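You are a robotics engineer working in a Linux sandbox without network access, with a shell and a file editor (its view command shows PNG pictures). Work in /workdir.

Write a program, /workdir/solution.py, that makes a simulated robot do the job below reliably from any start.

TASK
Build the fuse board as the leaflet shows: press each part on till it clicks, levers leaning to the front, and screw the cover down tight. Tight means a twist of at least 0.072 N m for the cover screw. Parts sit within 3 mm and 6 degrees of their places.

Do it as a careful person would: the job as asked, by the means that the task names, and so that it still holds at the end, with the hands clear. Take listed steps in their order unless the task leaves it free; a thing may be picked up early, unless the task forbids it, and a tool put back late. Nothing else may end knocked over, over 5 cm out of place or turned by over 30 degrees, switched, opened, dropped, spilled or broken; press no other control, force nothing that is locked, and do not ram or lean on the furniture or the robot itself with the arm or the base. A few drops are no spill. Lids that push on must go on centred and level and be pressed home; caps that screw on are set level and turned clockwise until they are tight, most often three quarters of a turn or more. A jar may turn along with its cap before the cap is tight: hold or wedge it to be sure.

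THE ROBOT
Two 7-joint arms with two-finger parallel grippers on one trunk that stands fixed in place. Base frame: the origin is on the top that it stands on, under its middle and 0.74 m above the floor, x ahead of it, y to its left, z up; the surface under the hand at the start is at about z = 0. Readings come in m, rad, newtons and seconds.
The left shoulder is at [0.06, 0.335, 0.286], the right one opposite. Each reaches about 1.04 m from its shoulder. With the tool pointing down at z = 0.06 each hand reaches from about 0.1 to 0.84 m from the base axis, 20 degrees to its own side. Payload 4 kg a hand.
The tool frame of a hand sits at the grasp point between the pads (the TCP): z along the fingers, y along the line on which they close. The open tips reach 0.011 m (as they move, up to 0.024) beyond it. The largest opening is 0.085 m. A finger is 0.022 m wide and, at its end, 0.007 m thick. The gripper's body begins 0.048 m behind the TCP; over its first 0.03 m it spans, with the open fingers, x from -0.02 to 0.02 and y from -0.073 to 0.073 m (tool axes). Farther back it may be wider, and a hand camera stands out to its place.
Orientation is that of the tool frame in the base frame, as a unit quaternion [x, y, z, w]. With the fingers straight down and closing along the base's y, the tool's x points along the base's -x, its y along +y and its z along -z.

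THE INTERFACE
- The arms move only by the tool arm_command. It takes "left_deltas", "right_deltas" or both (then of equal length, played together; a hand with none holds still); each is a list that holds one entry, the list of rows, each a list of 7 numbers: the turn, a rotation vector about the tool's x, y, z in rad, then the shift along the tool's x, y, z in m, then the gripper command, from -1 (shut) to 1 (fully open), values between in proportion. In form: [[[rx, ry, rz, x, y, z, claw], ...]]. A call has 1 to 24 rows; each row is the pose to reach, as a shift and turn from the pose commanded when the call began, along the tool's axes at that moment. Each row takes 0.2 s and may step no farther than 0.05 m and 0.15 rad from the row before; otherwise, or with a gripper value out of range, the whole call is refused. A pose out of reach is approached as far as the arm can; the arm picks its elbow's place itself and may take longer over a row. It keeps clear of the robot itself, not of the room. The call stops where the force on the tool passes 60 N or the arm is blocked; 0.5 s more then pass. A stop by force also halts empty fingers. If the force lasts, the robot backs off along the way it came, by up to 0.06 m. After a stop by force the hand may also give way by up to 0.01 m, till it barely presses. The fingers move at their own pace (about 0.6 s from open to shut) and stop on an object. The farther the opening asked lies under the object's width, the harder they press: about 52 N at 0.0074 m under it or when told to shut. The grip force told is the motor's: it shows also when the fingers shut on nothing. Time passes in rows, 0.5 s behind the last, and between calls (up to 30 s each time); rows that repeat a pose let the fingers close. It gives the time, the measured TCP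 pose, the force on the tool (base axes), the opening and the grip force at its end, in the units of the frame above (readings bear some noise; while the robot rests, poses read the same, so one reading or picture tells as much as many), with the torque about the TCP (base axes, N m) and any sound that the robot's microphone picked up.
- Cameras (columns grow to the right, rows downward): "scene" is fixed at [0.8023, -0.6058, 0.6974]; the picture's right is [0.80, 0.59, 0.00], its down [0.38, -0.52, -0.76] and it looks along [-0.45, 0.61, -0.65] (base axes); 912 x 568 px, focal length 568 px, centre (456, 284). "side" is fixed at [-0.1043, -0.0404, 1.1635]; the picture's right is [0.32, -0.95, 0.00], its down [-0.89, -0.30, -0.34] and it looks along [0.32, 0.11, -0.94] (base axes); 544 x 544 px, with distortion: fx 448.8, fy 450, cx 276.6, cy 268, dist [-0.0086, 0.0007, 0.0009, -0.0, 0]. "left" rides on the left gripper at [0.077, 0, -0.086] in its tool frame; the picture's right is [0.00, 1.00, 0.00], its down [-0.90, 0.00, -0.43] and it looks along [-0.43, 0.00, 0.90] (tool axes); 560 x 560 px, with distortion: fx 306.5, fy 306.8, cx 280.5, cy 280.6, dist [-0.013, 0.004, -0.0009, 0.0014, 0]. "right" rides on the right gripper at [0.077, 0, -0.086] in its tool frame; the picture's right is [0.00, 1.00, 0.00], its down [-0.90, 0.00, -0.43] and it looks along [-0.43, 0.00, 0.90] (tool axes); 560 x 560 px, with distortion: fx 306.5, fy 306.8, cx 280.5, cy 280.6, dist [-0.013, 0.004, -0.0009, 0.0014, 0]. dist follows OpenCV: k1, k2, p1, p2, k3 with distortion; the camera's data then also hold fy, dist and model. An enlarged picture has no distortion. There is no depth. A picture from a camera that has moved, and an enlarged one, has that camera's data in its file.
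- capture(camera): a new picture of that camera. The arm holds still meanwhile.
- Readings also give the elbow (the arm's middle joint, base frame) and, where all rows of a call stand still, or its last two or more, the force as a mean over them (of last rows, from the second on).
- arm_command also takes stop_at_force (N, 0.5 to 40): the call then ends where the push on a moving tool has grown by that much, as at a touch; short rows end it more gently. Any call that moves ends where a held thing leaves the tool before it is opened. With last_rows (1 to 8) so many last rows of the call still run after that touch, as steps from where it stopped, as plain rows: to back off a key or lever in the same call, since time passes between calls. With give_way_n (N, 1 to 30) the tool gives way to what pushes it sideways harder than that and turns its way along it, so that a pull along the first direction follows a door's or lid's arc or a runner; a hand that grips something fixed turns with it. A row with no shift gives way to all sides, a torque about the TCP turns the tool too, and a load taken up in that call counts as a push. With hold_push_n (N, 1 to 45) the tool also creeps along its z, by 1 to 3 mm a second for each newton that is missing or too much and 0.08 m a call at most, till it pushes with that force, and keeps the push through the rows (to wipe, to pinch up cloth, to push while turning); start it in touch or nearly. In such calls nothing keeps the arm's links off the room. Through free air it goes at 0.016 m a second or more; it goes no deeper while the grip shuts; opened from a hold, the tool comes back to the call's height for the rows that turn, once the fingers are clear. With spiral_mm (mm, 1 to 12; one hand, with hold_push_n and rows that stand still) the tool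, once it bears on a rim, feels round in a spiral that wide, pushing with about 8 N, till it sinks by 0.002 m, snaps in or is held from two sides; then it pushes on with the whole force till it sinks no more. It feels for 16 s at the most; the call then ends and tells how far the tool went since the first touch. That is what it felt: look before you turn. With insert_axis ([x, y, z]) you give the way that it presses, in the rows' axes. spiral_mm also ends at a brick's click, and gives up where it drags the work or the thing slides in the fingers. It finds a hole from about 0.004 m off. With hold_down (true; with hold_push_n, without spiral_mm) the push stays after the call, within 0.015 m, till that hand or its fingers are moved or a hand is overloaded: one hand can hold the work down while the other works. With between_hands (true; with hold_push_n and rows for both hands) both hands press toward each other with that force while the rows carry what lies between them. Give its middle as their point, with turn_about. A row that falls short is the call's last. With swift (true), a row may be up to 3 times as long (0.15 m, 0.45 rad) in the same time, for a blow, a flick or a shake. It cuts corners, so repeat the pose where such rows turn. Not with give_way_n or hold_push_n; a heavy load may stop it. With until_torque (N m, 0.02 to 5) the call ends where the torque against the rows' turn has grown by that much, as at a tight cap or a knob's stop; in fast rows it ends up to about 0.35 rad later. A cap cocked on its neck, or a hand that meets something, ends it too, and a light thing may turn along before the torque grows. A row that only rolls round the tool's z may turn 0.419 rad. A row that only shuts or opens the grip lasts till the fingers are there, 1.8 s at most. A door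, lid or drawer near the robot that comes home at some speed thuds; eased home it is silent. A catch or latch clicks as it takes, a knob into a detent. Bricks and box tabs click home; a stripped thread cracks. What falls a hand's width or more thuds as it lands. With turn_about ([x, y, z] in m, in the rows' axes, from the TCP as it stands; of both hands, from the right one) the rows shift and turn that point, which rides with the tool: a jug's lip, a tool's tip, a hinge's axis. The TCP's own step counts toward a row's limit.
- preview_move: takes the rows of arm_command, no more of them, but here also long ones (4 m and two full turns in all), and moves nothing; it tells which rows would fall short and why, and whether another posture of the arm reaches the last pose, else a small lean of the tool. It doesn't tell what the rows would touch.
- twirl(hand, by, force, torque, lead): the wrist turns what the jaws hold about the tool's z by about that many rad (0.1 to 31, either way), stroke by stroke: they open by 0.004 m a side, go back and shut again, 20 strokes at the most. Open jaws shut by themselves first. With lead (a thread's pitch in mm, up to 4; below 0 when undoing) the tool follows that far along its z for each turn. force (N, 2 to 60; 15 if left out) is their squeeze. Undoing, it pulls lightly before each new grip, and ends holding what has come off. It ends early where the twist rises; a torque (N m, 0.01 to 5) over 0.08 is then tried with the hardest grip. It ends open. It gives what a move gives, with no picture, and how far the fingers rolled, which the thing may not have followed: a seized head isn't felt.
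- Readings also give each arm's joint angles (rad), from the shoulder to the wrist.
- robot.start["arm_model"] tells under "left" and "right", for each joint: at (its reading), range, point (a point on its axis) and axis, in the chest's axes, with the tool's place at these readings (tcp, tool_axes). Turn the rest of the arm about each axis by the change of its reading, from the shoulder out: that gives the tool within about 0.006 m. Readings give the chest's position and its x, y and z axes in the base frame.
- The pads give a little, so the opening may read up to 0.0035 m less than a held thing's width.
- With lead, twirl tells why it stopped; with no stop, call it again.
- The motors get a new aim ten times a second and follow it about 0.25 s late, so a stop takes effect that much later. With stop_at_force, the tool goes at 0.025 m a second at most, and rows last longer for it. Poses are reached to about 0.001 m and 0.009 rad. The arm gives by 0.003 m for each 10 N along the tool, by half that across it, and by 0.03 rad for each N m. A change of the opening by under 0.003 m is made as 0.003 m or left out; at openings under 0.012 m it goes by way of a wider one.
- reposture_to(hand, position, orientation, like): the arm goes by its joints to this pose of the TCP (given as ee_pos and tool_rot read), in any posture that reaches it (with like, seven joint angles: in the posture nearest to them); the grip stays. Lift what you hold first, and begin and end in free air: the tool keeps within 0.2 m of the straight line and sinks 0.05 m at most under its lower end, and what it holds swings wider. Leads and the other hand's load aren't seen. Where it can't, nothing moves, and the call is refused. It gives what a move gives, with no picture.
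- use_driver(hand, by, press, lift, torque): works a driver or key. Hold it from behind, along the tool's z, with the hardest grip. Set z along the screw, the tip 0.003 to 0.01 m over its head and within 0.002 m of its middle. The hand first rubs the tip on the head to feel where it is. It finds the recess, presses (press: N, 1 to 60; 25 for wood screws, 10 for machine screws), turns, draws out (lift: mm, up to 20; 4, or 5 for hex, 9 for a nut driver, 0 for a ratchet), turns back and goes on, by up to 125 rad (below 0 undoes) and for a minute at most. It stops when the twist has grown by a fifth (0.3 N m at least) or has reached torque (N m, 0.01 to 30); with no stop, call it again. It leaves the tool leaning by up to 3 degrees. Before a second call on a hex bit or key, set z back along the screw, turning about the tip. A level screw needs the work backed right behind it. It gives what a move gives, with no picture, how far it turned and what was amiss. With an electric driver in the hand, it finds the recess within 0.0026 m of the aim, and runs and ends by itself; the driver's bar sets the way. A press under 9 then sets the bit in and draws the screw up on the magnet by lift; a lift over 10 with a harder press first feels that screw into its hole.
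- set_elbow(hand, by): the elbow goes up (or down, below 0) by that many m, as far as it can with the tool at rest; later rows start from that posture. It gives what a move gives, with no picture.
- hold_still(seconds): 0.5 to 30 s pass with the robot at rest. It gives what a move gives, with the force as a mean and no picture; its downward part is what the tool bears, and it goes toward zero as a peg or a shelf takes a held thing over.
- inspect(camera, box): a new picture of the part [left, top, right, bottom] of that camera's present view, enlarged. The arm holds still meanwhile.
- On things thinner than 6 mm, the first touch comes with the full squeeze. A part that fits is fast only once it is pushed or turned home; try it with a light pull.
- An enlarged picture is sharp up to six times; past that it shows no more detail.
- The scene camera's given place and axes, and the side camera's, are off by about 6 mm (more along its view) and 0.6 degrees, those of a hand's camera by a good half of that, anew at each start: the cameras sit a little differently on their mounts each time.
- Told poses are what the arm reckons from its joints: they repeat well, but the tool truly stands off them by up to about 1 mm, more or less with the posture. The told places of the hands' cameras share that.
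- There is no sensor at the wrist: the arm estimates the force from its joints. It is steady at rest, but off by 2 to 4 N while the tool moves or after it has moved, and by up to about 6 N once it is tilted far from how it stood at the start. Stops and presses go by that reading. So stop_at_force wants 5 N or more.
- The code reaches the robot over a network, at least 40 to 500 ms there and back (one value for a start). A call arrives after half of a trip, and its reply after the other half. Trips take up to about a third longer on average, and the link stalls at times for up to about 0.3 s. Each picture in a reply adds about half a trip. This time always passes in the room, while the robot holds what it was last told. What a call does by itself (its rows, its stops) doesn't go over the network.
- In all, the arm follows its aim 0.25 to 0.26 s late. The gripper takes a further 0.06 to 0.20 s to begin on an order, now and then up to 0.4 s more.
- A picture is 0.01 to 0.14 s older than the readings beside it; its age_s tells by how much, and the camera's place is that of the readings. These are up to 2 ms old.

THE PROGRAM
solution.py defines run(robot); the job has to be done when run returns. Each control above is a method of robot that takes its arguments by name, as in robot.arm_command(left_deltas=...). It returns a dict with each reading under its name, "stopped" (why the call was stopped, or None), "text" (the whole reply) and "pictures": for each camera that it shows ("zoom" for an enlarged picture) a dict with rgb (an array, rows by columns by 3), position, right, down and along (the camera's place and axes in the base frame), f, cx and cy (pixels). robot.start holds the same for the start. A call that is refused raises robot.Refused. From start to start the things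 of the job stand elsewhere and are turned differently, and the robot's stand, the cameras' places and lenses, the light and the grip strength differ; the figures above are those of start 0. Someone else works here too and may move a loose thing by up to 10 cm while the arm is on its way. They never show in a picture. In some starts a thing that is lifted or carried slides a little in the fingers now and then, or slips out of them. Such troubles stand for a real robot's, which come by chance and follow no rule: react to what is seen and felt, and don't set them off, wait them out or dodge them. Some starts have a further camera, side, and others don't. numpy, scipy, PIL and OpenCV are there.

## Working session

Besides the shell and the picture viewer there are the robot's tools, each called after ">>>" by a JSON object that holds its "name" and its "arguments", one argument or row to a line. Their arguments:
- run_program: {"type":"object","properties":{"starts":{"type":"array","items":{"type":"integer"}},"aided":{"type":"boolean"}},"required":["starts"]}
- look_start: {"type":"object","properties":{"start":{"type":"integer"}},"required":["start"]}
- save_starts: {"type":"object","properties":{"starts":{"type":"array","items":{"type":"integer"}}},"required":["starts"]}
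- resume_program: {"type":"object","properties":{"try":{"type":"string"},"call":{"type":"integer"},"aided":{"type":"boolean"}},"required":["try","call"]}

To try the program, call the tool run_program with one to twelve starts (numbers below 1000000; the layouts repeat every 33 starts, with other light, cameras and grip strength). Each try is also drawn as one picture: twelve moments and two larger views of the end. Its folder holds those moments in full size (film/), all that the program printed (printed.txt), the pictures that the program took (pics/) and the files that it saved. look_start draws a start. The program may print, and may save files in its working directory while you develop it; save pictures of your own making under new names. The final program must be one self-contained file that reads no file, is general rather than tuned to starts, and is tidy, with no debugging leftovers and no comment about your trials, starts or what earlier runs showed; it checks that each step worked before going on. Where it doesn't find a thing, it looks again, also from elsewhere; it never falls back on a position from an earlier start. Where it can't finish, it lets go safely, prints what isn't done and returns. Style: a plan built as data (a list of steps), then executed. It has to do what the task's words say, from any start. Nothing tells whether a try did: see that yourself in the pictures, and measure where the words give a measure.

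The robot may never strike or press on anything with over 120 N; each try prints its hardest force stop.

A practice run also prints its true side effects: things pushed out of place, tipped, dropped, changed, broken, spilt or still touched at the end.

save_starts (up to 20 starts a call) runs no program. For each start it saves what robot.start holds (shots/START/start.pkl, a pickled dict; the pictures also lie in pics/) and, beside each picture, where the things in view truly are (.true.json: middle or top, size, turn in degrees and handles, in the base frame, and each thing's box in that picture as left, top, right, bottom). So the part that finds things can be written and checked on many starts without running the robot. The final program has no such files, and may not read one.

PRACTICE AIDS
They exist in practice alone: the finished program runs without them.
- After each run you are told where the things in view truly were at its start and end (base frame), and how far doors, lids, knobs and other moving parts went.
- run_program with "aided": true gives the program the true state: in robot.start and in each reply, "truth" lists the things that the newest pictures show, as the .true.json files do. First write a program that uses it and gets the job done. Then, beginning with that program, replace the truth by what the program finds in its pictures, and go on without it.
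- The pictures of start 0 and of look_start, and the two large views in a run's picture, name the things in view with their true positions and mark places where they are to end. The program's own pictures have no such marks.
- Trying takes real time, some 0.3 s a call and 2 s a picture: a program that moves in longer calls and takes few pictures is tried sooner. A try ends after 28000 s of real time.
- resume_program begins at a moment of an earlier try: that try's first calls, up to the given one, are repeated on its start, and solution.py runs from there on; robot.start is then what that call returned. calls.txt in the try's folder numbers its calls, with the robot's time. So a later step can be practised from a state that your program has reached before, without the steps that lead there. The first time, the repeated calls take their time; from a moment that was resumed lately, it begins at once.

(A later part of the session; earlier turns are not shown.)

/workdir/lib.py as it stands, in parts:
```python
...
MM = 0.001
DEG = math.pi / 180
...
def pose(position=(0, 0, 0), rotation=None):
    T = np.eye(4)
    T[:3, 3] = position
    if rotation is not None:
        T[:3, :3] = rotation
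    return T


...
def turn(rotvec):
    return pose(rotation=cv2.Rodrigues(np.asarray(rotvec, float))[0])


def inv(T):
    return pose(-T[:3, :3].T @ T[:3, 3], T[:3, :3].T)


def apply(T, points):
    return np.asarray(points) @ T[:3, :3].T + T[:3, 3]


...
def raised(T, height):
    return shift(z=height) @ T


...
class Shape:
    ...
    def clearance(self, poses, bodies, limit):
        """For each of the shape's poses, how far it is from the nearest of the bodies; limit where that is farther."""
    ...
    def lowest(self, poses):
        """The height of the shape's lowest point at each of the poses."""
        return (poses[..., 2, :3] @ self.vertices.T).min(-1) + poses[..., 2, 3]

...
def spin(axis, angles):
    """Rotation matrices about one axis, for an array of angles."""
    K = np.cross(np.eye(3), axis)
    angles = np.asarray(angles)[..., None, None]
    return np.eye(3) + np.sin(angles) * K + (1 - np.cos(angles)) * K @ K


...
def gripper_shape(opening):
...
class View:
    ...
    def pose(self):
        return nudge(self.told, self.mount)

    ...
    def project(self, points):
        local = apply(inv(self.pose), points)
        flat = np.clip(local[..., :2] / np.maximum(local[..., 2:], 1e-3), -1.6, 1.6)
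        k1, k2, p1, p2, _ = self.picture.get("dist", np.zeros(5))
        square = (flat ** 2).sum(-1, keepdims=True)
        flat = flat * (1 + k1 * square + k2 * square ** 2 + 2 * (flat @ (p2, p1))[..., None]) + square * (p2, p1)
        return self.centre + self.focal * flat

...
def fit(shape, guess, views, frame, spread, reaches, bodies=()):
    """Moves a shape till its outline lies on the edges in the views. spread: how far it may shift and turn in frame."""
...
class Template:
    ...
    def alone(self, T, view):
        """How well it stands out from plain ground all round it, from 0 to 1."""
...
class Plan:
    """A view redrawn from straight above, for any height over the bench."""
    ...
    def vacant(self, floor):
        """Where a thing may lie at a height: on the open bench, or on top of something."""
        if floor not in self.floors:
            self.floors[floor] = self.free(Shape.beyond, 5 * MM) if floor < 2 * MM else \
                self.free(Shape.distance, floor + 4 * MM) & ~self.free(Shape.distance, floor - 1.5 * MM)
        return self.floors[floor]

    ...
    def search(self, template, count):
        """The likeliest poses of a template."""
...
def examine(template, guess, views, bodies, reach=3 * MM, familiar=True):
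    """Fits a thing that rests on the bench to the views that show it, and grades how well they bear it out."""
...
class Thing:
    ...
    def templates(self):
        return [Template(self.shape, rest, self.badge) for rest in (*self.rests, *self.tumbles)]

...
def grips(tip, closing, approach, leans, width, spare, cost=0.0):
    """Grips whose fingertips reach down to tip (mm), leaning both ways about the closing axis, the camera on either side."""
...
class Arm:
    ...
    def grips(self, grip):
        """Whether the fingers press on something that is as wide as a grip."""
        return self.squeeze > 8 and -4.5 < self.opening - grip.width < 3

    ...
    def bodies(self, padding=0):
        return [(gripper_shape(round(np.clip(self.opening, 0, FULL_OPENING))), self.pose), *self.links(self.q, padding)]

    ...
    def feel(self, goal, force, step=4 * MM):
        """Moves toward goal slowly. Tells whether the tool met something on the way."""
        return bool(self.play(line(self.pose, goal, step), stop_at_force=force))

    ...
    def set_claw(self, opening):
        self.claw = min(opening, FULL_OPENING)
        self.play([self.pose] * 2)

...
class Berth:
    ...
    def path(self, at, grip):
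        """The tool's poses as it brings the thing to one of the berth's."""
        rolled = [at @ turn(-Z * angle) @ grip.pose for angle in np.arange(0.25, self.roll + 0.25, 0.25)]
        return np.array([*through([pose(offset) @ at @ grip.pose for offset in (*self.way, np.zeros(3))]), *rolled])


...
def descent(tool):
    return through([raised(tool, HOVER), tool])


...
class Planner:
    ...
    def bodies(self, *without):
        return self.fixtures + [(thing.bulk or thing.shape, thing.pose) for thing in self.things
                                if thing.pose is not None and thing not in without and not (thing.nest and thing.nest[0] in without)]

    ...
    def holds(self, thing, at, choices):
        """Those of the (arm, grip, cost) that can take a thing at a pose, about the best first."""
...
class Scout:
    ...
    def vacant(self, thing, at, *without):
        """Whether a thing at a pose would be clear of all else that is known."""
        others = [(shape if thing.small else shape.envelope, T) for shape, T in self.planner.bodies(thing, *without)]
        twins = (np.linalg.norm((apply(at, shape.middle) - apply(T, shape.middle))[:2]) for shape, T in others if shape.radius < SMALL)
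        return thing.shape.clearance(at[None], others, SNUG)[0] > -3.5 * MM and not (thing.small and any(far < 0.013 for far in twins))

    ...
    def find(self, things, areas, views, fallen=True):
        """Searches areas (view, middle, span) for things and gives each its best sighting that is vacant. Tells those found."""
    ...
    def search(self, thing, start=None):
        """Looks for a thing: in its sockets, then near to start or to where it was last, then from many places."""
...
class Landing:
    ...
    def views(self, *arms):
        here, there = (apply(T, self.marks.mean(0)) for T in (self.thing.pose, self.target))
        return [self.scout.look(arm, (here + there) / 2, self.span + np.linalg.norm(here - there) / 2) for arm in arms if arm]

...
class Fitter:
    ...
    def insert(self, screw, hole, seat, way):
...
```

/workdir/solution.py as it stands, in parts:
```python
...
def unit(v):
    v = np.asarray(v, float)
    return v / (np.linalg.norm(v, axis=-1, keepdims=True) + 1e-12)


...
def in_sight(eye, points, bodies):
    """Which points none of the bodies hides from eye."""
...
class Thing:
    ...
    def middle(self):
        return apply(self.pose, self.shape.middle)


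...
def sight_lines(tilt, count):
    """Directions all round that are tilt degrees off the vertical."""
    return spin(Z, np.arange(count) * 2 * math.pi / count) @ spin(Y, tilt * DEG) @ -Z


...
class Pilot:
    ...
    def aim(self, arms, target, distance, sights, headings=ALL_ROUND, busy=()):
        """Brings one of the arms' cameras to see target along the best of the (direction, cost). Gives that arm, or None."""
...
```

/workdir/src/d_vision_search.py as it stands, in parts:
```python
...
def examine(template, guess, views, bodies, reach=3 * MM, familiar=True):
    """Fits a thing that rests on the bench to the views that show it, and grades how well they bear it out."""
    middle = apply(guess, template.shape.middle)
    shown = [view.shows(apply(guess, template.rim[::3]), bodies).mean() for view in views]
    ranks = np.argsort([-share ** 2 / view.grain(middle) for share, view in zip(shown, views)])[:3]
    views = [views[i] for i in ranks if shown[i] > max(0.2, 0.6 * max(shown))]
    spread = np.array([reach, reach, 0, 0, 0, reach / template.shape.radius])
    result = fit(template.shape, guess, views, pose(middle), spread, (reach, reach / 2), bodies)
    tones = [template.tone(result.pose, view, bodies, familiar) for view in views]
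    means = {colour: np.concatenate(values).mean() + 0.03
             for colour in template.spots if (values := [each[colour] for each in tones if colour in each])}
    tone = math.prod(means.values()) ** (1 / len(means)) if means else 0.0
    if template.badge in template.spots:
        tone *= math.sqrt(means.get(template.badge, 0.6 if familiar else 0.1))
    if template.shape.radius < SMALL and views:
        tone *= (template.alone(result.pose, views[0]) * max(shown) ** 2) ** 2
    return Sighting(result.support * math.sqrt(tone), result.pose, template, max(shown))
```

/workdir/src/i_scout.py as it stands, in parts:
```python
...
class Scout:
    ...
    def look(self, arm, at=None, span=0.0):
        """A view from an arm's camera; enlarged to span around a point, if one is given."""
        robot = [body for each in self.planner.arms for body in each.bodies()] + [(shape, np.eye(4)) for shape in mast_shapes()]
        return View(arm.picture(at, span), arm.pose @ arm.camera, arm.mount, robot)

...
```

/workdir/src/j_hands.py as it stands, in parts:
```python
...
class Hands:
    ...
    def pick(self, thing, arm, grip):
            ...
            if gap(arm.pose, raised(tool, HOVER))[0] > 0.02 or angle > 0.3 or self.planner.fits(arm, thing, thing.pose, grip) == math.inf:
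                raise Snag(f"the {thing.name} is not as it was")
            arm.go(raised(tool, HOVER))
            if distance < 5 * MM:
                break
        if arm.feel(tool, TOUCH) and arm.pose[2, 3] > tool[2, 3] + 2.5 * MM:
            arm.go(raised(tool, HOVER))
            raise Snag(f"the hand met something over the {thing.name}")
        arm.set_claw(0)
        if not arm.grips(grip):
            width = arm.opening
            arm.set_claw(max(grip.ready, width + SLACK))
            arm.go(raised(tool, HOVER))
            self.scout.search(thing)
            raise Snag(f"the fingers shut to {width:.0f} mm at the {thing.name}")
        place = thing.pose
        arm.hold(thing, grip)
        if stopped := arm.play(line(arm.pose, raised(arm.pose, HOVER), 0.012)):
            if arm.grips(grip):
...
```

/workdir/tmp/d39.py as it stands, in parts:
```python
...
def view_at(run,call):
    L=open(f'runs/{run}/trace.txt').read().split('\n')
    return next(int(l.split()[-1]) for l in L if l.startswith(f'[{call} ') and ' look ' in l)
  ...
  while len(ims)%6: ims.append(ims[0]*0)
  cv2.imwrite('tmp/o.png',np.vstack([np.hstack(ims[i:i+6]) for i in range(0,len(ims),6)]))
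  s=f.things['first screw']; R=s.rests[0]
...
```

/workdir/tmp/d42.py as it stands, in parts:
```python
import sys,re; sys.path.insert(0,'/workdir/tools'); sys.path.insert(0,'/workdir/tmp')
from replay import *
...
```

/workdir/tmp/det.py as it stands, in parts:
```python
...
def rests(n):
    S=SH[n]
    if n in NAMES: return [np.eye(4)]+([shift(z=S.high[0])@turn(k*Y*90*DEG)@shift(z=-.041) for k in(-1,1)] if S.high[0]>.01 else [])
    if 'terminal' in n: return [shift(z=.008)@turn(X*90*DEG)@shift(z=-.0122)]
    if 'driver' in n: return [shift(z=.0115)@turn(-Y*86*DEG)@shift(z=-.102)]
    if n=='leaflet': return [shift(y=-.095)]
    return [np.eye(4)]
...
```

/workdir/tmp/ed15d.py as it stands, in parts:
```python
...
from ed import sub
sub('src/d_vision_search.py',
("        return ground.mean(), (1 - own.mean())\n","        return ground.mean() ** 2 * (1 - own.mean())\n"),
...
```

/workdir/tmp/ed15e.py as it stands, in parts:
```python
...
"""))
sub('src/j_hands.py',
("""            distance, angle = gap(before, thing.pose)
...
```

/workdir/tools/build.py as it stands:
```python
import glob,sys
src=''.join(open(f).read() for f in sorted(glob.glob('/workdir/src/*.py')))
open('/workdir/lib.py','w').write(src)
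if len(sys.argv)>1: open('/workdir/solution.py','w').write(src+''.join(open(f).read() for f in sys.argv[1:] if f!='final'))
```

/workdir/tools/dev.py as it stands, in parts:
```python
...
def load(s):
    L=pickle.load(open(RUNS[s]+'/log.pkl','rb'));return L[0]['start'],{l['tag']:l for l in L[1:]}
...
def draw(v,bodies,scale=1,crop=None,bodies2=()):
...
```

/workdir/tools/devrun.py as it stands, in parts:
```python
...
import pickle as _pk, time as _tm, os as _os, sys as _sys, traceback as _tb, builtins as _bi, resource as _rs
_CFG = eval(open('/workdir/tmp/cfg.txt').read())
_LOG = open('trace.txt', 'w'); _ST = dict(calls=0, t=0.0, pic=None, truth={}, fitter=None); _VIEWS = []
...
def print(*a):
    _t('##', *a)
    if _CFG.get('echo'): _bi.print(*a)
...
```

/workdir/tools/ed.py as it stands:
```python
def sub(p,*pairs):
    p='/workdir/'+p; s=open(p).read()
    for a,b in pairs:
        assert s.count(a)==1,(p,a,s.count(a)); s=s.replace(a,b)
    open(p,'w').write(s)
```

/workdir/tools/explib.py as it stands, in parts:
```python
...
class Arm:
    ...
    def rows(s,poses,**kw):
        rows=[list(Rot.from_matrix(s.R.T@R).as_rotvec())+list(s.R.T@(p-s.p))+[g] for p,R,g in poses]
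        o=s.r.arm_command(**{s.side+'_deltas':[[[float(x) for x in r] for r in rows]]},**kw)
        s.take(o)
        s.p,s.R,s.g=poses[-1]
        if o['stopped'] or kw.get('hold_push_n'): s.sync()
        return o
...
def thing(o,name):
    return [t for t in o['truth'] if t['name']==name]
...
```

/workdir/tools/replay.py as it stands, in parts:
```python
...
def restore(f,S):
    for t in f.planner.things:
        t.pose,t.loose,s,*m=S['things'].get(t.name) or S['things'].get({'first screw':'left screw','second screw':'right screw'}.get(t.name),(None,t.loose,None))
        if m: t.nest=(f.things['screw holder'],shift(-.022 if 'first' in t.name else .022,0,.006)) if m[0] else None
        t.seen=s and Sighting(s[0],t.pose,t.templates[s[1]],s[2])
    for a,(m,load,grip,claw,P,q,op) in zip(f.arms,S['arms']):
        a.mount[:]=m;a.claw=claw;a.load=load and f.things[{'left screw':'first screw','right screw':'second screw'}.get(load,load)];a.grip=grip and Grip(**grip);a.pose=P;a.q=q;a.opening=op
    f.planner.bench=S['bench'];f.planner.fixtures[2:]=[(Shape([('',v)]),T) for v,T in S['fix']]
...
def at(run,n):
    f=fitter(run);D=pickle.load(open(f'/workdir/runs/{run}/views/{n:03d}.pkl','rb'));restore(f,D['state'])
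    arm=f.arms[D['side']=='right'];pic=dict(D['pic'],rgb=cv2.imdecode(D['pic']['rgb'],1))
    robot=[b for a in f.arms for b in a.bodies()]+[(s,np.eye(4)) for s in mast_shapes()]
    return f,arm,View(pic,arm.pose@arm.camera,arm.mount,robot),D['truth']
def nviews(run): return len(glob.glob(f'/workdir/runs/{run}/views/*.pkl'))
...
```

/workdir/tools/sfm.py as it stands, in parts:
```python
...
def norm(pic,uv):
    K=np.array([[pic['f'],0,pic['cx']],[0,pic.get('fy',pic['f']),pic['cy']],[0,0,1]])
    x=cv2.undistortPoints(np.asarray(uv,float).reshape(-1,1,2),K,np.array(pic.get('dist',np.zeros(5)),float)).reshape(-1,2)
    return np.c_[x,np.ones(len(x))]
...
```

```bash
cd /workdir; cat > tmp/d43.py <<'E'
import sys,re; sys.path.insert(0,'/workdir/tools'); sys.path.insert(0,'/workdir/tmp')
from replay import *
ims=[]
for run,p,c0 in (('058_start1',(.248,.239,.003),200),('058_start7',(.337,.224,.079),130),('058_start9',(.218,.224,.003),145),('058_start12',(.248,.285,.086),130)):
    p=np.array(p); k=0
    for n in range(nviews(run)):
        D=pickle.load(open(f'/workdir/runs/{run}/views/{n:03d}.pkl','rb'))
        if D['state']['calls']<c0: continue
        f,arm,v,T=at(run,n); z=v.focal[0]>400
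        u=v.project(p)
        if not (np.all(u>30) and np.all(u<530)): continue
        s=f.things['first screw']; s.pose=None; bodies=f.planner.bodies(s)
        best=None
        for ti,t in enumerate(s.templates):
            if abs(apply(t.rest,s.shape.middle)[2]-p[2])>0.003: continue
            for yaw in range(0,360,20) if ti%3==1 else (0,):
                g=turn(Z*yaw*DEG)@t.rest; g=pose((p-apply(g,s.shape.middle))*(1,1,0))@g
                e=examine(t,g,[v],bodies,2*MM,False)
                if best is None or e.grade>best.grade: best=e
        t=best.template; sup=fit(s.shape,best.pose,[v],best.pose,np.zeros(6)+1e-5,(MM,),bodies).support
        pl=Plan(v,MM,p,0.03,bodies); c=pl.search(t,8)
        print(run,n,D['state']['calls'],'Z' if z else ' ',s.templates.index(t),'grade %.2f support %.2f alone %.2f shown %.2f'%(best.grade,sup,t.alone(best.pose,v),best.shown),'vac',f.scout.vacant(s,best.pose),
              'cand',[round(np.linalg.norm(apply(g,s.shape.middle)-p)*1000) for g in c], 'planvac',pl.vacant(t.floor)[28:32,28:32].mean())
        im=draw(v,[],1 if z else 5,(p,130)); cv2.putText(im,f'{run[9:]} {n} {best.grade:.2f}',(5,20),0,0.6,(0,0,255),2); ims.append(im); k+=1
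        if k==6: break
    while len(ims)%6: ims.append(ims[0]*0)
cv2.imwrite('tmp/o.png',np.vstack([np.hstack(ims[i:i+6]) for i in range(0,len(ims),6)]))
E
python tmp/d43.py
```

```text
058_start1 52 204   1 grade 0.29 support 0.73 alone 0.40 shown 1.00 vac True cand [1, 1, 6, 5, 24, 9, 31, 14] planvac 1.0
058_start1 53 205 Z 1 grade 0.19 support 0.61 alone 0.37 shown 1.00 vac True cand [1, 4, 2, 6, 5, 5, 30, 26] planvac 1.0
058_start1 54 209 Z 1 grade 0.00 support 0.00 alone 0.00 shown 0.00 vac True cand [22, 11, 22, 19, 11, 26, 12, 14] planvac 1.0
058_start1 55 213   1 grade 0.31 support 0.68 alone 0.47 shown 1.00 vac True cand [1, 38, 6, 5, 36, 1, 39, 24] planvac 1.0
058_start1 56 214 Z 1 grade 0.26 support 0.70 alone 0.42 shown 1.00 vac True cand [1, 2, 36, 37, 5, 38, 35, 5] planvac 1.0
058_start1 57 217 Z 1 grade 0.23 support 0.67 alone 0.40 shown 1.00 vac True cand [1, 4, 4, 34, 9, 6, 7, 2] planvac 1.0
058_start7 33 131 Z 7 grade 0.13 support 0.37 alone 0.49 shown 0.88 vac True cand [3, 7, 25, 21, 6, 12, 2, 16] planvac 1.0
058_start7 34 134   7 grade 0.19 support 0.63 alone 0.37 shown 1.00 vac True cand [2, 2, 6, 11, 22, 20, 14, 7] planvac 1.0
058_start7 35 135 Z 7 grade 0.28 support 0.71 alone 0.47 shown 1.00 vac True cand [21, 14, 2, 2, 8, 19, 17, 25] planvac 1.0
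058_start7 36 137 Z 7 grade 0.09 support 0.58 alone 0.22 shown 1.00 vac True cand [22, 23, 27, 24, 26, 23, 6, 10] planvac 1.0
058_start7 37 141   7 grade 0.25 support 0.66 alone 0.42 shown 1.00 vac True cand [2, 2, 22, 5, 21, 9, 15, 21] planvac 1.0
058_start7 38 146   7 grade 0.15 support 0.51 alone 0.44 shown 1.00 vac True cand [22, 21, 26, 18, 17, 18, 32, 21] planvac 1.0
058_start9 37 149   1 grade 0.21 support 0.69 alone 0.51 shown 0.81 vac True cand [24, 26, 15, 7, 24, 11, 24, 28] planvac 1.0
058_start9 38 150 Z 1 grade 0.29 support 0.69 alone 0.69 shown 0.81 vac True cand [24, 1, 9, 20, 28, 20, 8, 26] planvac 1.0
058_start9 39 153 Z 1 grade 0.00 support 0.31 alone 0.11 shown 0.44 vac False cand [21, 17, 22, 13, 21, 7, 14, 2] planvac 1.0
058_start9 40 156   1 grade 0.14 support 0.62 alone 0.43 shown 0.75 vac True cand [10, 23, 6, 14, 21, 27, 14, 19] planvac 1.0
058_start9 42 165   1 grade 0.01 support 0.49 alone 0.13 shown 0.44 vac True cand [13, 25, 1, 10, 21, 13, 21, 4] planvac 1.0
058_start9 43 171   1 grade 0.22 support 0.65 alone 0.39 shown 1.00 vac True cand [1, 9, 2, 6, 6, 18, 5, 11] planvac 1.0
058_start12 35 133   8 grade 0.03 support 0.75 alone 0.06 shown 1.00 vac True cand [31, 31, 11, 32, 16, 31, 16, 31] planvac 1.0
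058_start12 36 135   6 grade 0.21 support 0.71 alone 0.36 shown 1.00 vac True cand [1, 1, 2, 1, 1, 14, 1, 1] planvac 1.0
058_start12 42 167   6 grade 0.00 support 0.00 alone 0.00 shown 0.00 vac True cand [] planvac 1.0
058_start12 44 176   6 grade 0.00 support 0.00 alone 0.00 shown 0.00 vac True cand [] planvac 1.0
058_start12 48 191   6 grade 0.00 support 0.00 alone 0.00 shown 0.00 vac True cand [] planvac 1.0
058_start12 62 248   8 grade 0.31 support 0.71 alone 0.49 shown 1.00 vac True cand [2, 1, 2, 2, 2, 2, 2, 9] planvac 1.0
```

View /workdir/tmp/o.png

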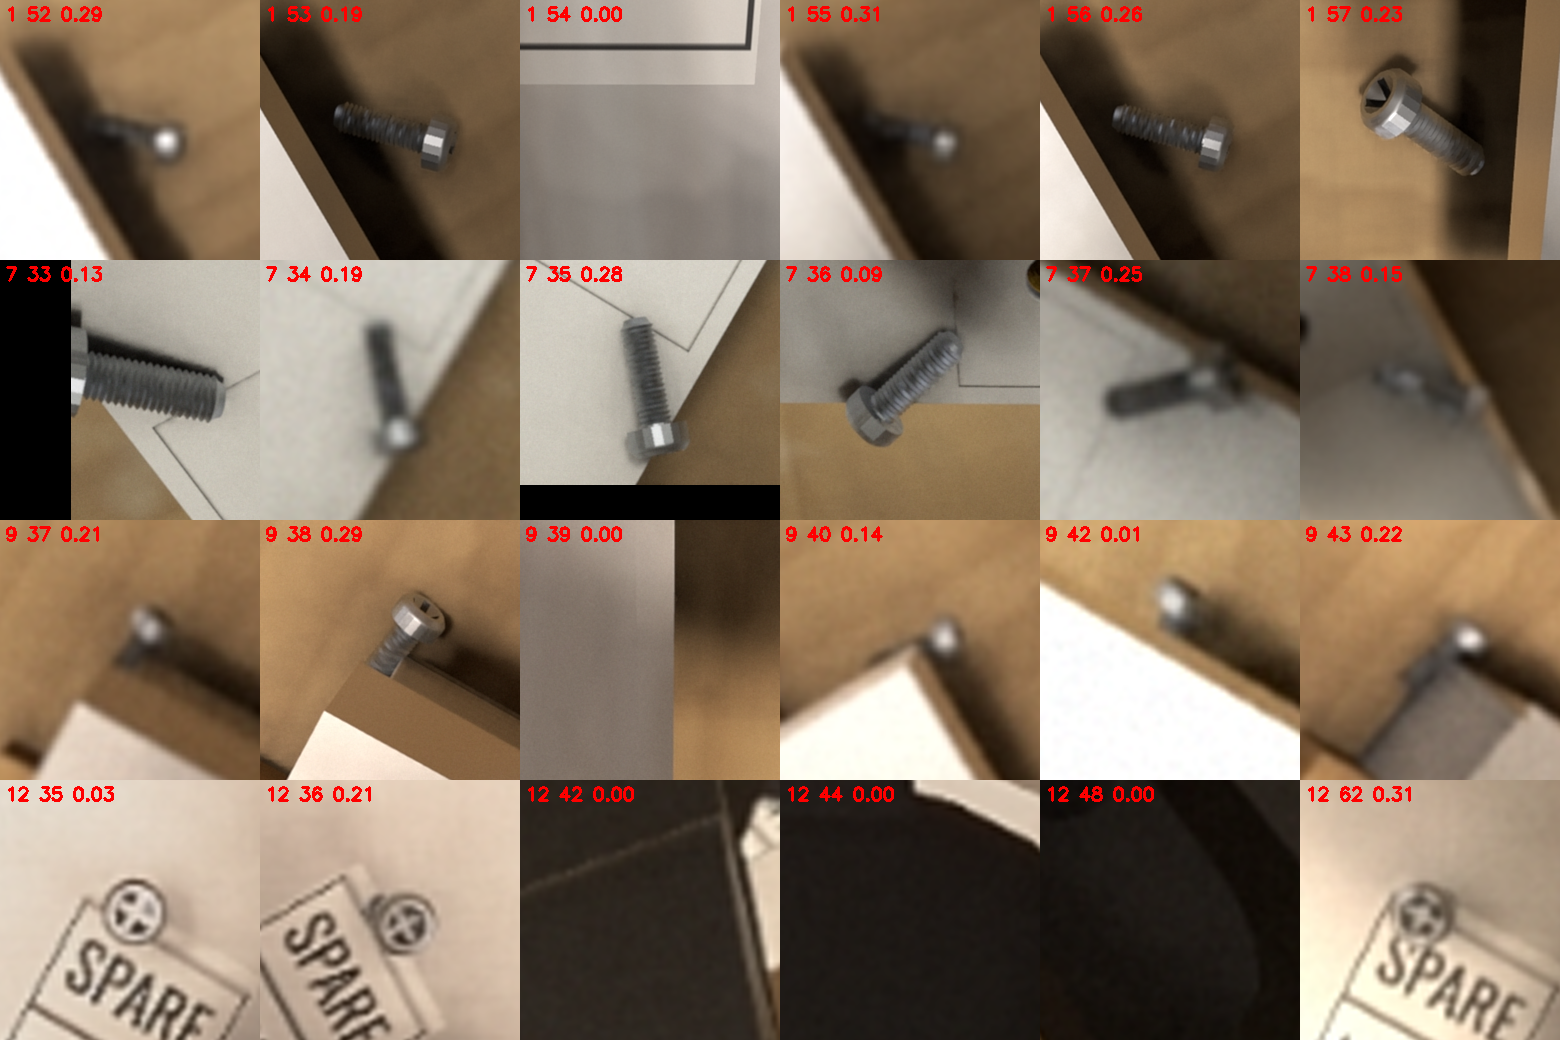

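```bash
cd /workdir; cat > tmp/d44.py <<'E'
import sys,re; sys.path.insert(0,'/workdir/tools'); sys.path.insert(0,'/workdir/tmp')
from replay import *
import lib
out=[]
cases=(('058_start1',(.248,.239,.003),200),('058_start7',(.337,.224,.079),130),('058_start9',(.218,.224,.003),145),('058_start12',(.248,.285,.086),130),('058_start8',(.274,.247,.003),200))
for run,p,c0 in cases[int(sys.argv[1])::2]:
    p=np.array(p); k=0
    for n in range(nviews(run)):
        D=pickle.load(open(f'/workdir/runs/{run}/views/{n:03d}.pkl','rb'))
        if D['state']['calls']<c0: continue
        f,arm,v,T=at(run,n); z=v.focal[0]>400
        if z: continue
        s=f.things['first screw']; s.pose=None; bodies=f.planner.bodies(s)
        ctr=v.pose[:3,3]+v.pose[:3,:3]@spin(X,0)@Z*((0.02-v.pose[2,3])/v.pose[2,2])
        pl=Plan(v,MM,ctr,0.22,bodies); rows=[]
        for ti,t in enumerate(s.templates):
            for g in pl.search(t,8):
                if not f.scout.vacant(s,g): continue
                e=examine(t,g,[v],bodies,2*MM,False)
                if e.grade>0.02:
                    a=t.alone(e.pose,v); m=apply(e.pose,s.shape.middle)
                    rows.append((e.grade/a,a,ti,np.linalg.norm(m-p)*1000,*m*1000))
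        out.append((run,n,np.array(rows))); k+=1
        if k==14: break
pickle.dump(out,open(f'/workdir/tmp/d44_{sys.argv[1]}.pkl','wb'))
E
python tmp/d44.py 0 & python tmp/d44.py 1; wait; python - <<'E'
import pickle,numpy as np
O=pickle.load(open('/workdir/tmp/d44_0.pkl','rb'))+pickle.load(open('/workdir/tmp/d44_1.pkl','rb'))
for e in (1,0.6,0.4,0.25):
    print('exp',e)
    for run in sorted({o[0] for o in O}):
        L=[]
        for r,n,R in O:
            if r!=run or not len(R): continue
            g=R[:,0]*R[:,1]**e-0.08*(R[:,2]>=2)*0; rank=g-0.08*(R[:,2]>=2); i=rank.argmax()
            if g[i]>0.33: L.append(('T' if R[i,3]<10 else 'f')+'%.2f'%g[i])
        print('  ',run[4:],*L)
E
```

```text
exp 1
   start1 f0.38
   start12
   start7 f0.41
   start8 T0.70 T0.80 T0.71 T0.81 T0.72 T0.78 T0.75
   start9 T0.42
exp 0.6
   start1 T0.42 T0.41 f0.36 T0.45 f0.34
   start12 f0.42 f0.34 f0.36 f0.35
   start7 f0.46 T0.37
   start8 T0.70 T0.80 T0.71 T0.81 T0.72 T0.78 T0.75
   start9 T0.50 f0.41 f0.36 f0.38 f0.33
exp 0.4
   start1 T0.50 T0.47 f0.43 f0.40 T0.54 f0.35 f0.38
   start12 f0.48 f0.35 f0.36 f0.43 f0.37
   start7 f0.49 T0.44 f0.33 f0.37 f0.35
   start8 T0.70 T0.80 T0.71 T0.81 T0.72 T0.78 T0.75
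   start9 T0.55 f0.47 f0.34 f0.45 f0.41 f0.38
exp 0.25
   start1 T0.58 T0.53 T0.50 f0.51 T0.62 f0.38 f0.34 f0.37 f0.36 f0.41 f0.36
   start12 f0.34 f0.53 f0.41 f0.38 f0.48 f0.35 f0.33 f0.42 f0.41
   start7 f0.51 T0.50 f0.38 f0.46 f0.38 f0.36
   start8 T0.70 T0.80 T0.71 T0.81 T0.72 T0.78 T0.75
   start9 T0.59 f0.52 f0.39 f0.37 f0.36 f0.53 f0.36 f0.40 f0.41
```

```bash
cd /workdir; cat src/f_arm.py
```

```text
# ---------------------------------------------------------------- one arm of the robot

ROW_SHIFT, ROW_TURN = 0.042, 0.13
CALL_SHIFT, CALL_TURN = 0.45, 1.5   # beyond these, the rows of one call get too inexact
PARKED = np.array([12 * DEG, 0.25, 0, 1.0, 0, 1.3, 0])
PADDING = 12                        # mm round an arm's links, out of which the robot keeps its other arm
GIVE = 0.3 * MM                     # how far the arm gives for each newton


class Snag(Exception):
    """Something went otherwise than planned; the step can be taken up again from how things now stand."""


class Stuck(Exception):
    """The job can't be finished."""


class Arm:
    def __init__(self, robot, side):
        self.robot, self.side = robot, side
        start = robot.start
        self.chain = Chain(start["arm_model"][side], pose(start["chest position"], np.array(start["chest axes"]).T))
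        self.shapes = {padding: link_shapes(self.chain, padding) for padding in (0, PADDING)}
        self.outward = np.sign(self.chain.shoulder[1])
        self.parked = PARKED * self.chain.signs * np.where(np.arange(7) == 0, self.outward, 1)
        self.mount = np.zeros(6)
        self.load = self.grip = None
        self.errand, self.shunned = None, []    # where it was last sent; and (pose, cost) where that went wrong
        self.claw, self.heard = FULL_OPENING, ""
        self.read(start)
        self.lens = start["pictures"][side]
        axes = np.column_stack([self.lens[name] for name in ("right", "down", "along")])
        self.camera = inv(self.pose) @ pose(self.lens["position"], Rotation.from_matrix(axes).as_matrix())

    def read(self, reply):
        self.pose = pose(reply[self.side + "_ee_pos"], Rotation.from_quat(reply[self.side + "_tool_rot"]).as_matrix())
        self.q = np.array(reply[self.side + "_joint angles"])
        self.force, self.torque = np.array(reply[self.side + "_ft_force"]), np.array(reply[self.side + "_wrist_torque"])
        self.opening, self.squeeze = reply[self.side + "_opening"] / MM, reply[self.side + "_gripper_force"]
        self.heard += str(reply.get("heard") or "")
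        if self.load:
            self.load.pose = self.pose @ inv(self.grip.pose)
        return reply

    def call(self, control, **arguments):
        try:
            return self.read(getattr(self.robot, control)(**arguments))
        except self.robot.Refused as refusal:
            raise Snag(f"{control} was refused: {refusal}") from refusal

    def hold(self, thing, grip):
        self.load, self.grip = thing, grip
        if thing:
            thing.pose = self.pose @ inv(grip.pose)

    @property
    def pads(self):
        """The tool's frame, moved to where the pads hold."""
        return self.pose @ shift(z=(fingertip(self.grip.width) - 8) * MM)

    def grips(self, grip):
        """Whether the fingers press on something that is as wide as a grip."""
        return self.squeeze > 8 and -4.5 < self.opening - grip.width < 3

    def links(self, q, padding=0):
        """The arm's links as bodies, for one posture or for many."""
        frames = self.chain.links(q)
        return list(zip(self.shapes[padding], (np.eye(4), *(frames[..., joint, :, :] for joint in (1, 3, 5)))))

    def bodies(self, padding=0):
        return [(gripper_shape(round(np.clip(self.opening, 0, FULL_OPENING))), self.pose), *self.links(self.q, padding)]

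    def step(self, steps, **options):
        """One call, with a row for each step from the present aim. Tells why it was stopped on the way, if it was."""
        rows = np.array([[*rotvec(step), *step[:3, 3], 2 * self.claw / FULL_OPENING - 1] for step in steps])
        return self.call("arm_command", **{self.side + "_deltas": [rows.tolist()]}, **options)["stopped"]

    def play(self, poses, **options):
        """The same through any number of poses."""
        stopped, poses = None, list(poses)
        while poses and not stopped:
            poses[:1] = line(self.pose, poses[0], ROW_SHIFT + 3 * MM, ROW_TURN + 0.008)
            near = list(itertools.takewhile(lambda T: np.all(np.less(gap(self.pose, T), (CALL_SHIFT, CALL_TURN))), poses[:24]))
            stopped = self.step(inv(self.pose) @ np.array(near), **options)
            if not stopped and np.any(np.greater(gap(self.pose, near[-1]), (0.02, 0.1))):
                stopped = "it fell short"
            poses = poses[len(near):]
        return stopped

    def run(self, poses):
        """A move through free air, which has to arrive."""
        for rows in (poses, poses[-1:]):
            if stopped := self.play(rows):
                raise Snag(f"the {self.side} arm was stopped: {stopped}")
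            if np.all(np.less(gap(self.pose, poses[-1]), (4 * MM, 0.04))):
                return
        raise Snag(f"the {self.side} arm fell short")

    def trim(self, goal):
        """Works off what the joints' friction leaves of a move, unless something is in the way."""
        resting = self.force
        for _ in range(4):
            if np.abs(self.pose - goal)[:2, 3].max() > 0.35 * MM and np.linalg.norm(self.force - resting) < 5:
                self.play([goal])

    def go(self, goal, step=0.025):
        self.run(line(self.pose, goal, step))

    def feel(self, goal, force, step=4 * MM):
        """Moves toward goal slowly. Tells whether the tool met something on the way."""
        return bool(self.play(line(self.pose, goal, step), stop_at_force=force))

    def bear(self, push, resting, place=None):
        """Shifts the aim so that the force on the tool, over what it read at rest, comes nearer to a push straight down on a place."""
        stray = 0 if place is None else (self.pose[:3, 3] - place) * (1, 1, 0)
        self.play([pose((self.force - resting - push * Z) * GIVE - 0.7 * stray) @ self.pose])

    def ease(self, resting):
        """Lets a downward push go, without leaving the place."""
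        for _ in range(6):
            if self.force[2] - resting[2] > 4:
                self.bear(0, resting)

    def seek(self, force, width):
        """Presses straight down, and feels round in a spiral where it doesn't sink."""
        self.play([self.pose] * 2, hold_push_n=force, spiral_mm=width, insert_axis=(-self.pose[2, :3]).tolist())

    def roll(self, angle, **options):
        """Turns the load clockwise about its own z, as seen from above."""
        angles = np.linspace(0, angle, math.ceil(abs(angle) / 0.14) + 1)[1:]
        return self.step([inv(self.grip.pose) @ turn(-Z * each) @ self.grip.pose for each in angles], **options)

    def rise(self, height):
        """Goes straight up, also from where it presses on something."""
        self.play(line(self.pose, raised(self.pose, height), 0.015))

    def set_claw(self, opening):
        self.claw = min(opening, FULL_OPENING)
        self.play([self.pose] * 2)

    def reposture(self, goal, posture):
        self.call("reposture_to", hand=self.side, position=goal[:3, 3].tolist(), like=posture.tolist(),
                  orientation=Rotation.from_matrix(goal[:3, :3]).as_quat().tolist())

    def picture(self, point=None, span=0.0):
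        """A new picture of the hand's camera: whole, or enlarged to a span on each side of a point."""
        if point is None:
            return self.robot.capture(camera=self.side)["pictures"][self.side]
        whole = View(self.lens, self.pose @ self.camera, self.mount)
        half = np.clip(span / whole.grain(point), whole.size / 12, whole.size / 2)
        middle = np.clip(whole.project(point), half, whole.size - half)
        return self.robot.inspect(camera=self.side, box=[round(v) for v in (*middle - half, *middle + half)])["pictures"]["zoom"]
```

```bash
cd /workdir; python - <<'E'
import sys; sys.path.insert(0,'tools')
from ed import sub
sub('src/d_vision_search.py',
('''        tone *= (template.alone(result.pose, views[0]) * max(shown) ** 2) ** 2
''','''        tone *= template.alone(result.pose, views[0]) * max(shown) ** 4
'''))
sub('src/j_hands.py',
('''        arm.set_claw(0)
        if not arm.grips(grip):
            width''','''        if thing.small and abs(thing.pose[2, 2]) < 0.5:                     # lying, it is so low that the fingertips have to touch down
            arm.feel(raised(tool, -2.5 * MM), 5, 1.2 * MM)
        arm.set_claw(0)
        if not arm.grips(grip):
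            width'''))
E
cat > tmp/d45.py <<'E'
import sys,re; sys.path.insert(0,'/workdir/tools'); sys.path.insert(0,'/workdir/tmp')
from replay import *
from d39 import view_at
def tilt(T): return round(math.degrees(math.acos(np.clip(-T[2,2],-1,1))))
for run,c in (('058_start7',134),('058_start7',257),('058_start9',292),('058_start9',149),('058_start1',374),('058_start1',204),('058_start1',213),('058_start8',208)):
    n=view_at(run,c); f,arm,v0,T=at(run,n+1); f,arm,v1,T=at(run,n+2); s=f.things['first screw']; m=s.middle; s.pose=None
    r=f.scout.find([s],[(v,m,s.shape.radius+.012) for v in (v0,v1)],[v0,v1])
    print(run,c,v0.focal[0]>400,v1.focal[0]>400,(m*1000).round(),r and (round(s.seen.grade,2),(s.middle*1000).round(1),s.templates.index(s.seen.template)))
    if r and run[-1] in '18' and c<300:
        P=f.planner
        base=s.grips
        for name,G in (('now',base),('yaw',[replace(g,pose=pose((0,0,.014))@turn(X*a*DEG)@pose((0,0,-.014))@g.pose) for a in (-30,30,-15,15) for g in grips((-1.8,0,14),Y,-X,(0,25,45),9,13,2)+grips((-.5,0,11),Z,-X,(0,25,45),20,8,2)]),
                       ('lean',grips((-1.8,0,14),Y,-X,(45,),9,6,2)+grips((-.5,0,11),Z,-X,(45,),20,8,2))):
            print('   ',name,[(a.side,g.width,tilt(s.pose@g.pose)) for a,g,_ in itertools.islice(P.holds(s,s.pose,[(a,g,g.cost) for a in P.arms for g in G]),5)])
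E
python tmp/d45.py
```

```text
058_start7 134 True True [316. 209.  87.] []
058_start7 257 True True [419. 178.  10.] []
058_start9 292 True True [547. 179.  25.] []
058_start9 149 True True [219. 228.  10.] (np.float64(0.4), array([219.7, 233.7,  10. ]), 0)
058_start1 374 True True [423. 175.  10.] []
058_start1 204 True True [253. 244.  10.] (np.float64(0.48), array([253.6, 244.5,  10. ]), 2)
    now []
    yaw []
    lean []
058_start1 213 True True [252. 244.  10.] (np.float64(0.37), array([248.3, 239.2,   3.6]), 1)
    now []
    yaw []
    lean []
058_start8 208 True True [274. 247.   4.] (np.float64(0.69), array([274.3, 248.1,   3.6]), 1)
    now []
    yaw []
    lean []
```

```bash
cd /workdir; cat > tmp/d45.py <<'E'
import sys,re; sys.path.insert(0,'/workdir/tools'); sys.path.insert(0,'/workdir/tmp')
from replay import *
from d39 import view_at
def tilt(T): return round(math.degrees(math.acos(np.clip(-T[2,2],-1,1))))
for run,c in (('058_start1',213),('058_start8',208)):
    n=view_at(run,c); f,arm,v0,T=at(run,n+1); f,arm,v1,T=at(run,n+2); s=f.things['first screw']; m=s.middle; s.pose=None
    r=f.scout.find([s],[(v,m,s.shape.radius+.012) for v in (v0,v1)],[v0,v1])
    P=f.planner; flat=s.rests[1]; print(s.pose[:3,2], apply(flat,(0,0,.018))*1000)
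    head=apply(flat,(0,0,.017))*(1,1,0)
    G=[replace(g,pose=inv(flat)@pose(head)@turn(Z*a*DEG)@g.pose) for a in (0,-20,20,-40,40) for g in grips((0,0,1.3),Y,-Z,(0,25,40),9,6+abs(a)//3,2)]
    G+=[replace(g,pose=inv(flat)@turn(Z*a*DEG)@g.pose) for a in (0,) for g in grips((0,0,1.3),X,-Z,(0,25,40),20,8,2)]
    print([round(gripper_shape(g.width).lowest(flat@g.pose)*1000,1) for g in G[:10]])
    print([(a.side,g.width,g.ready,tilt(s.pose@g.pose)) for a,g,_ in itertools.islice(P.holds(s,s.pose,[(a,g,g.cost) for a in P.arms for g in G]),8)])
    B=P.bodies(s)
    print([round(gripper_shape(g.ready).clearance(descent(s.pose@g.pose),B,.02).min()*1000) for g in G])
E
python tmp/d45.py
```

```text
[0.67 0.73 0.12] [-7.94  0.    4.59]
[np.float64(1.6), np.float64(1.6), np.float64(1.5), np.float64(1.5), np.float64(1.3), np.float64(1.3), np.float64(1.5), np.float64(1.5), np.float64(1.6), np.float64(1.6)]
[]
[-1, -1, -7, -7, -8, -8, -11, -11, -10, -10, -8, -8, -9, -9, -4, -4, -10, -10, -12, -12, -1, -1, -1, -1, -12, -12, -9, -9, -15, -15, -14, -14, -9, -9, -2, -2, -11, -11, -12, -12, -1, -1, 0, 0, -6, -6, -14, -14, -12, -12, -15, -15, -12, -12, -13, -13, -10, -10, -7, -7]
[-0.98  0.16  0.12] [-7.94  0.    4.59]
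[np.float64(1.6), np.float64(1.6), np.float64(1.5), np.float64(1.5), np.float64(1.3), np.float64(1.3), np.float64(1.5), np.float64(1.5), np.float64(1.6), np.float64(1.6)]
[]
[-15, -15, -13, -13, -4, -4, -9, -9, -13, -13, -13, -13, -14, -14, -3, -3, -9, -9, -14, -14, -18, -18, -8, -8, -10, -10, -12, -12, -15, -15, -4, -4, -8, -8, -12, -12, -8, -5, -16, -16, -18, -18, -5, -5, -10, -10, -7, -7, -14, -14, 1, 1, 1, 1, -3, -3, -16, -16, -15, -15]
```

```bash
cd /workdir; grep -n "def in_sight" -A14 src/*.py; grep -n "def confirm" -A14 src/i_scout.py
```

```text
src/d_vision.py:11:def in_sight(eye, points, bodies):
src/d_vision.py-12-    """Which points none of the bodies hides from eye."""
src/d_vision.py-13-    seen = np.ones(len(points), bool)
src/d_vision.py-14-    for shape, T in bodies:
src/d_vision.py-15-        if seen.any():
src/d_vision.py-16-            local = apply(inv(T), np.vstack([eye, points[seen]]))
src/d_vision.py-17-            seen[seen] = (1 - shape.cast(local[0], local[1:])[0]) * np.linalg.norm(local[1:] - local[0], axis=1) < 1.5 * MM
src/d_vision.py-18-    return seen
src/d_vision.py-19-
src/d_vision.py-20-
src/d_vision.py-21-class View:
src/d_vision.py-22-    """A picture from a hand's camera. The camera's mount is shared, so that a better one corrects old views too."""
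src/d_vision.py-23-
src/d_vision.py-24-    def __init__(self, picture, told, mount, robot=()):
src/d_vision.py-25-        self.picture, self.told, self.mount, self.robot = picture, told, mount, robot
151:    def confirm(self, arm, thing, view):
152-        """Whether a thing that has just been found holds good together with a second picture, from aslant. A small one is enlarged."""
153-        middle, radius, first = thing.middle, thing.shape.radius, unit(thing.middle - view.pose[:3, 3])
154-        box, lengthwise = ((middle, 0.04), thing.pose[:3, 2]) if thing.small else ((), thing.pose[:3, 1])
155-        sights = [(sight, abs(sight @ lengthwise) + 4 * thing.small * sight @ first) for sight in sight_lines(35, 8)]
156-        views = [self.look(arm, *box) if box else view]
157-        if self.pilot.aim([arm], middle, 0.2 + 1.2 * radius, sights):
158-            views.append(self.look(arm, *box))
159-        thing.pose = None
160-        return bool(self.find([thing], [(each, middle, radius + 0.012) for each in views], views)) and thing.seen.grade > 1.3 * FOUND
161-
162-    def spy(self, thing, place):
163-        """Whether a lost thing is found around a place. The hands keep high enough to pass over it."""
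164-        planner, floor = self.planner, self.planner.floor
165-        planner.floor, found = max(floor, 0.09), False
```

```bash
cd /workdir; python - <<'E'
import sys; sys.path.insert(0,'tools')
from ed import sub
sub('src/i_scout.py',
('''        middle, radius, first = thing.middle, thing.shape.radius, unit(thing.middle - view.pose[:3, 3])
        box, lengthwise = ((middle, 0.04), thing.pose[:3, 2]) if thing.small else ((), thing.pose[:3, 1])
        sights = [(sight, abs(sight @ lengthwise) + 4 * thing.small * sight @ first) for sight in sight_lines(35, 8)]
        views = [self.look(arm, *box) if box else view]
        if self.pilot.aim([arm], middle, 0.2 + 1.2 * radius, sights):
            views.append(self.look(arm, *box))
''','''        middle, radius, bodies = thing.middle, thing.shape.radius, self.planner.bodies(thing)
        zoom, avoided = ((middle, 0.04), 4 * unit(middle - view.pose[:3, 3])) if thing.small else ((), thing.pose[:3, 1])
        sights = [(sight, abs(sight @ avoided) + 3 * (not in_sight(middle - 0.2 * sight, middle[None], bodies)[0]))
                  for sight in sight_lines(35, 8)]
        views = [self.look(arm, *zoom) if zoom else view]
        if self.pilot.aim([arm], middle, 0.2 + 1.2 * radius, sights):
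            views.append(self.look(arm, *zoom))
'''))
E
python tools/build.py final; awk 'length>140' solution.py; python -m pyflakes solution.py 2>/dev/null; wc solution.py; cp -r src tmp/src_ctx16a; cp solution.py tmp/solution_059.py
```

```text
  2400  15871 128725 solution.py
```

```bash
cd /workdir; echo "dict()" > tmp/cfg.txt; python tools/build.py tools/devrun.py; df -h /workdir | tail -1; du -sh runs; free -m | head -2
```

```text
/dev/vda        252G   16G   66G  20% /
14G	runs
               total        used        free      shared  buff/cache   available
Mem:            3984         403        3136          13         736        3581
```

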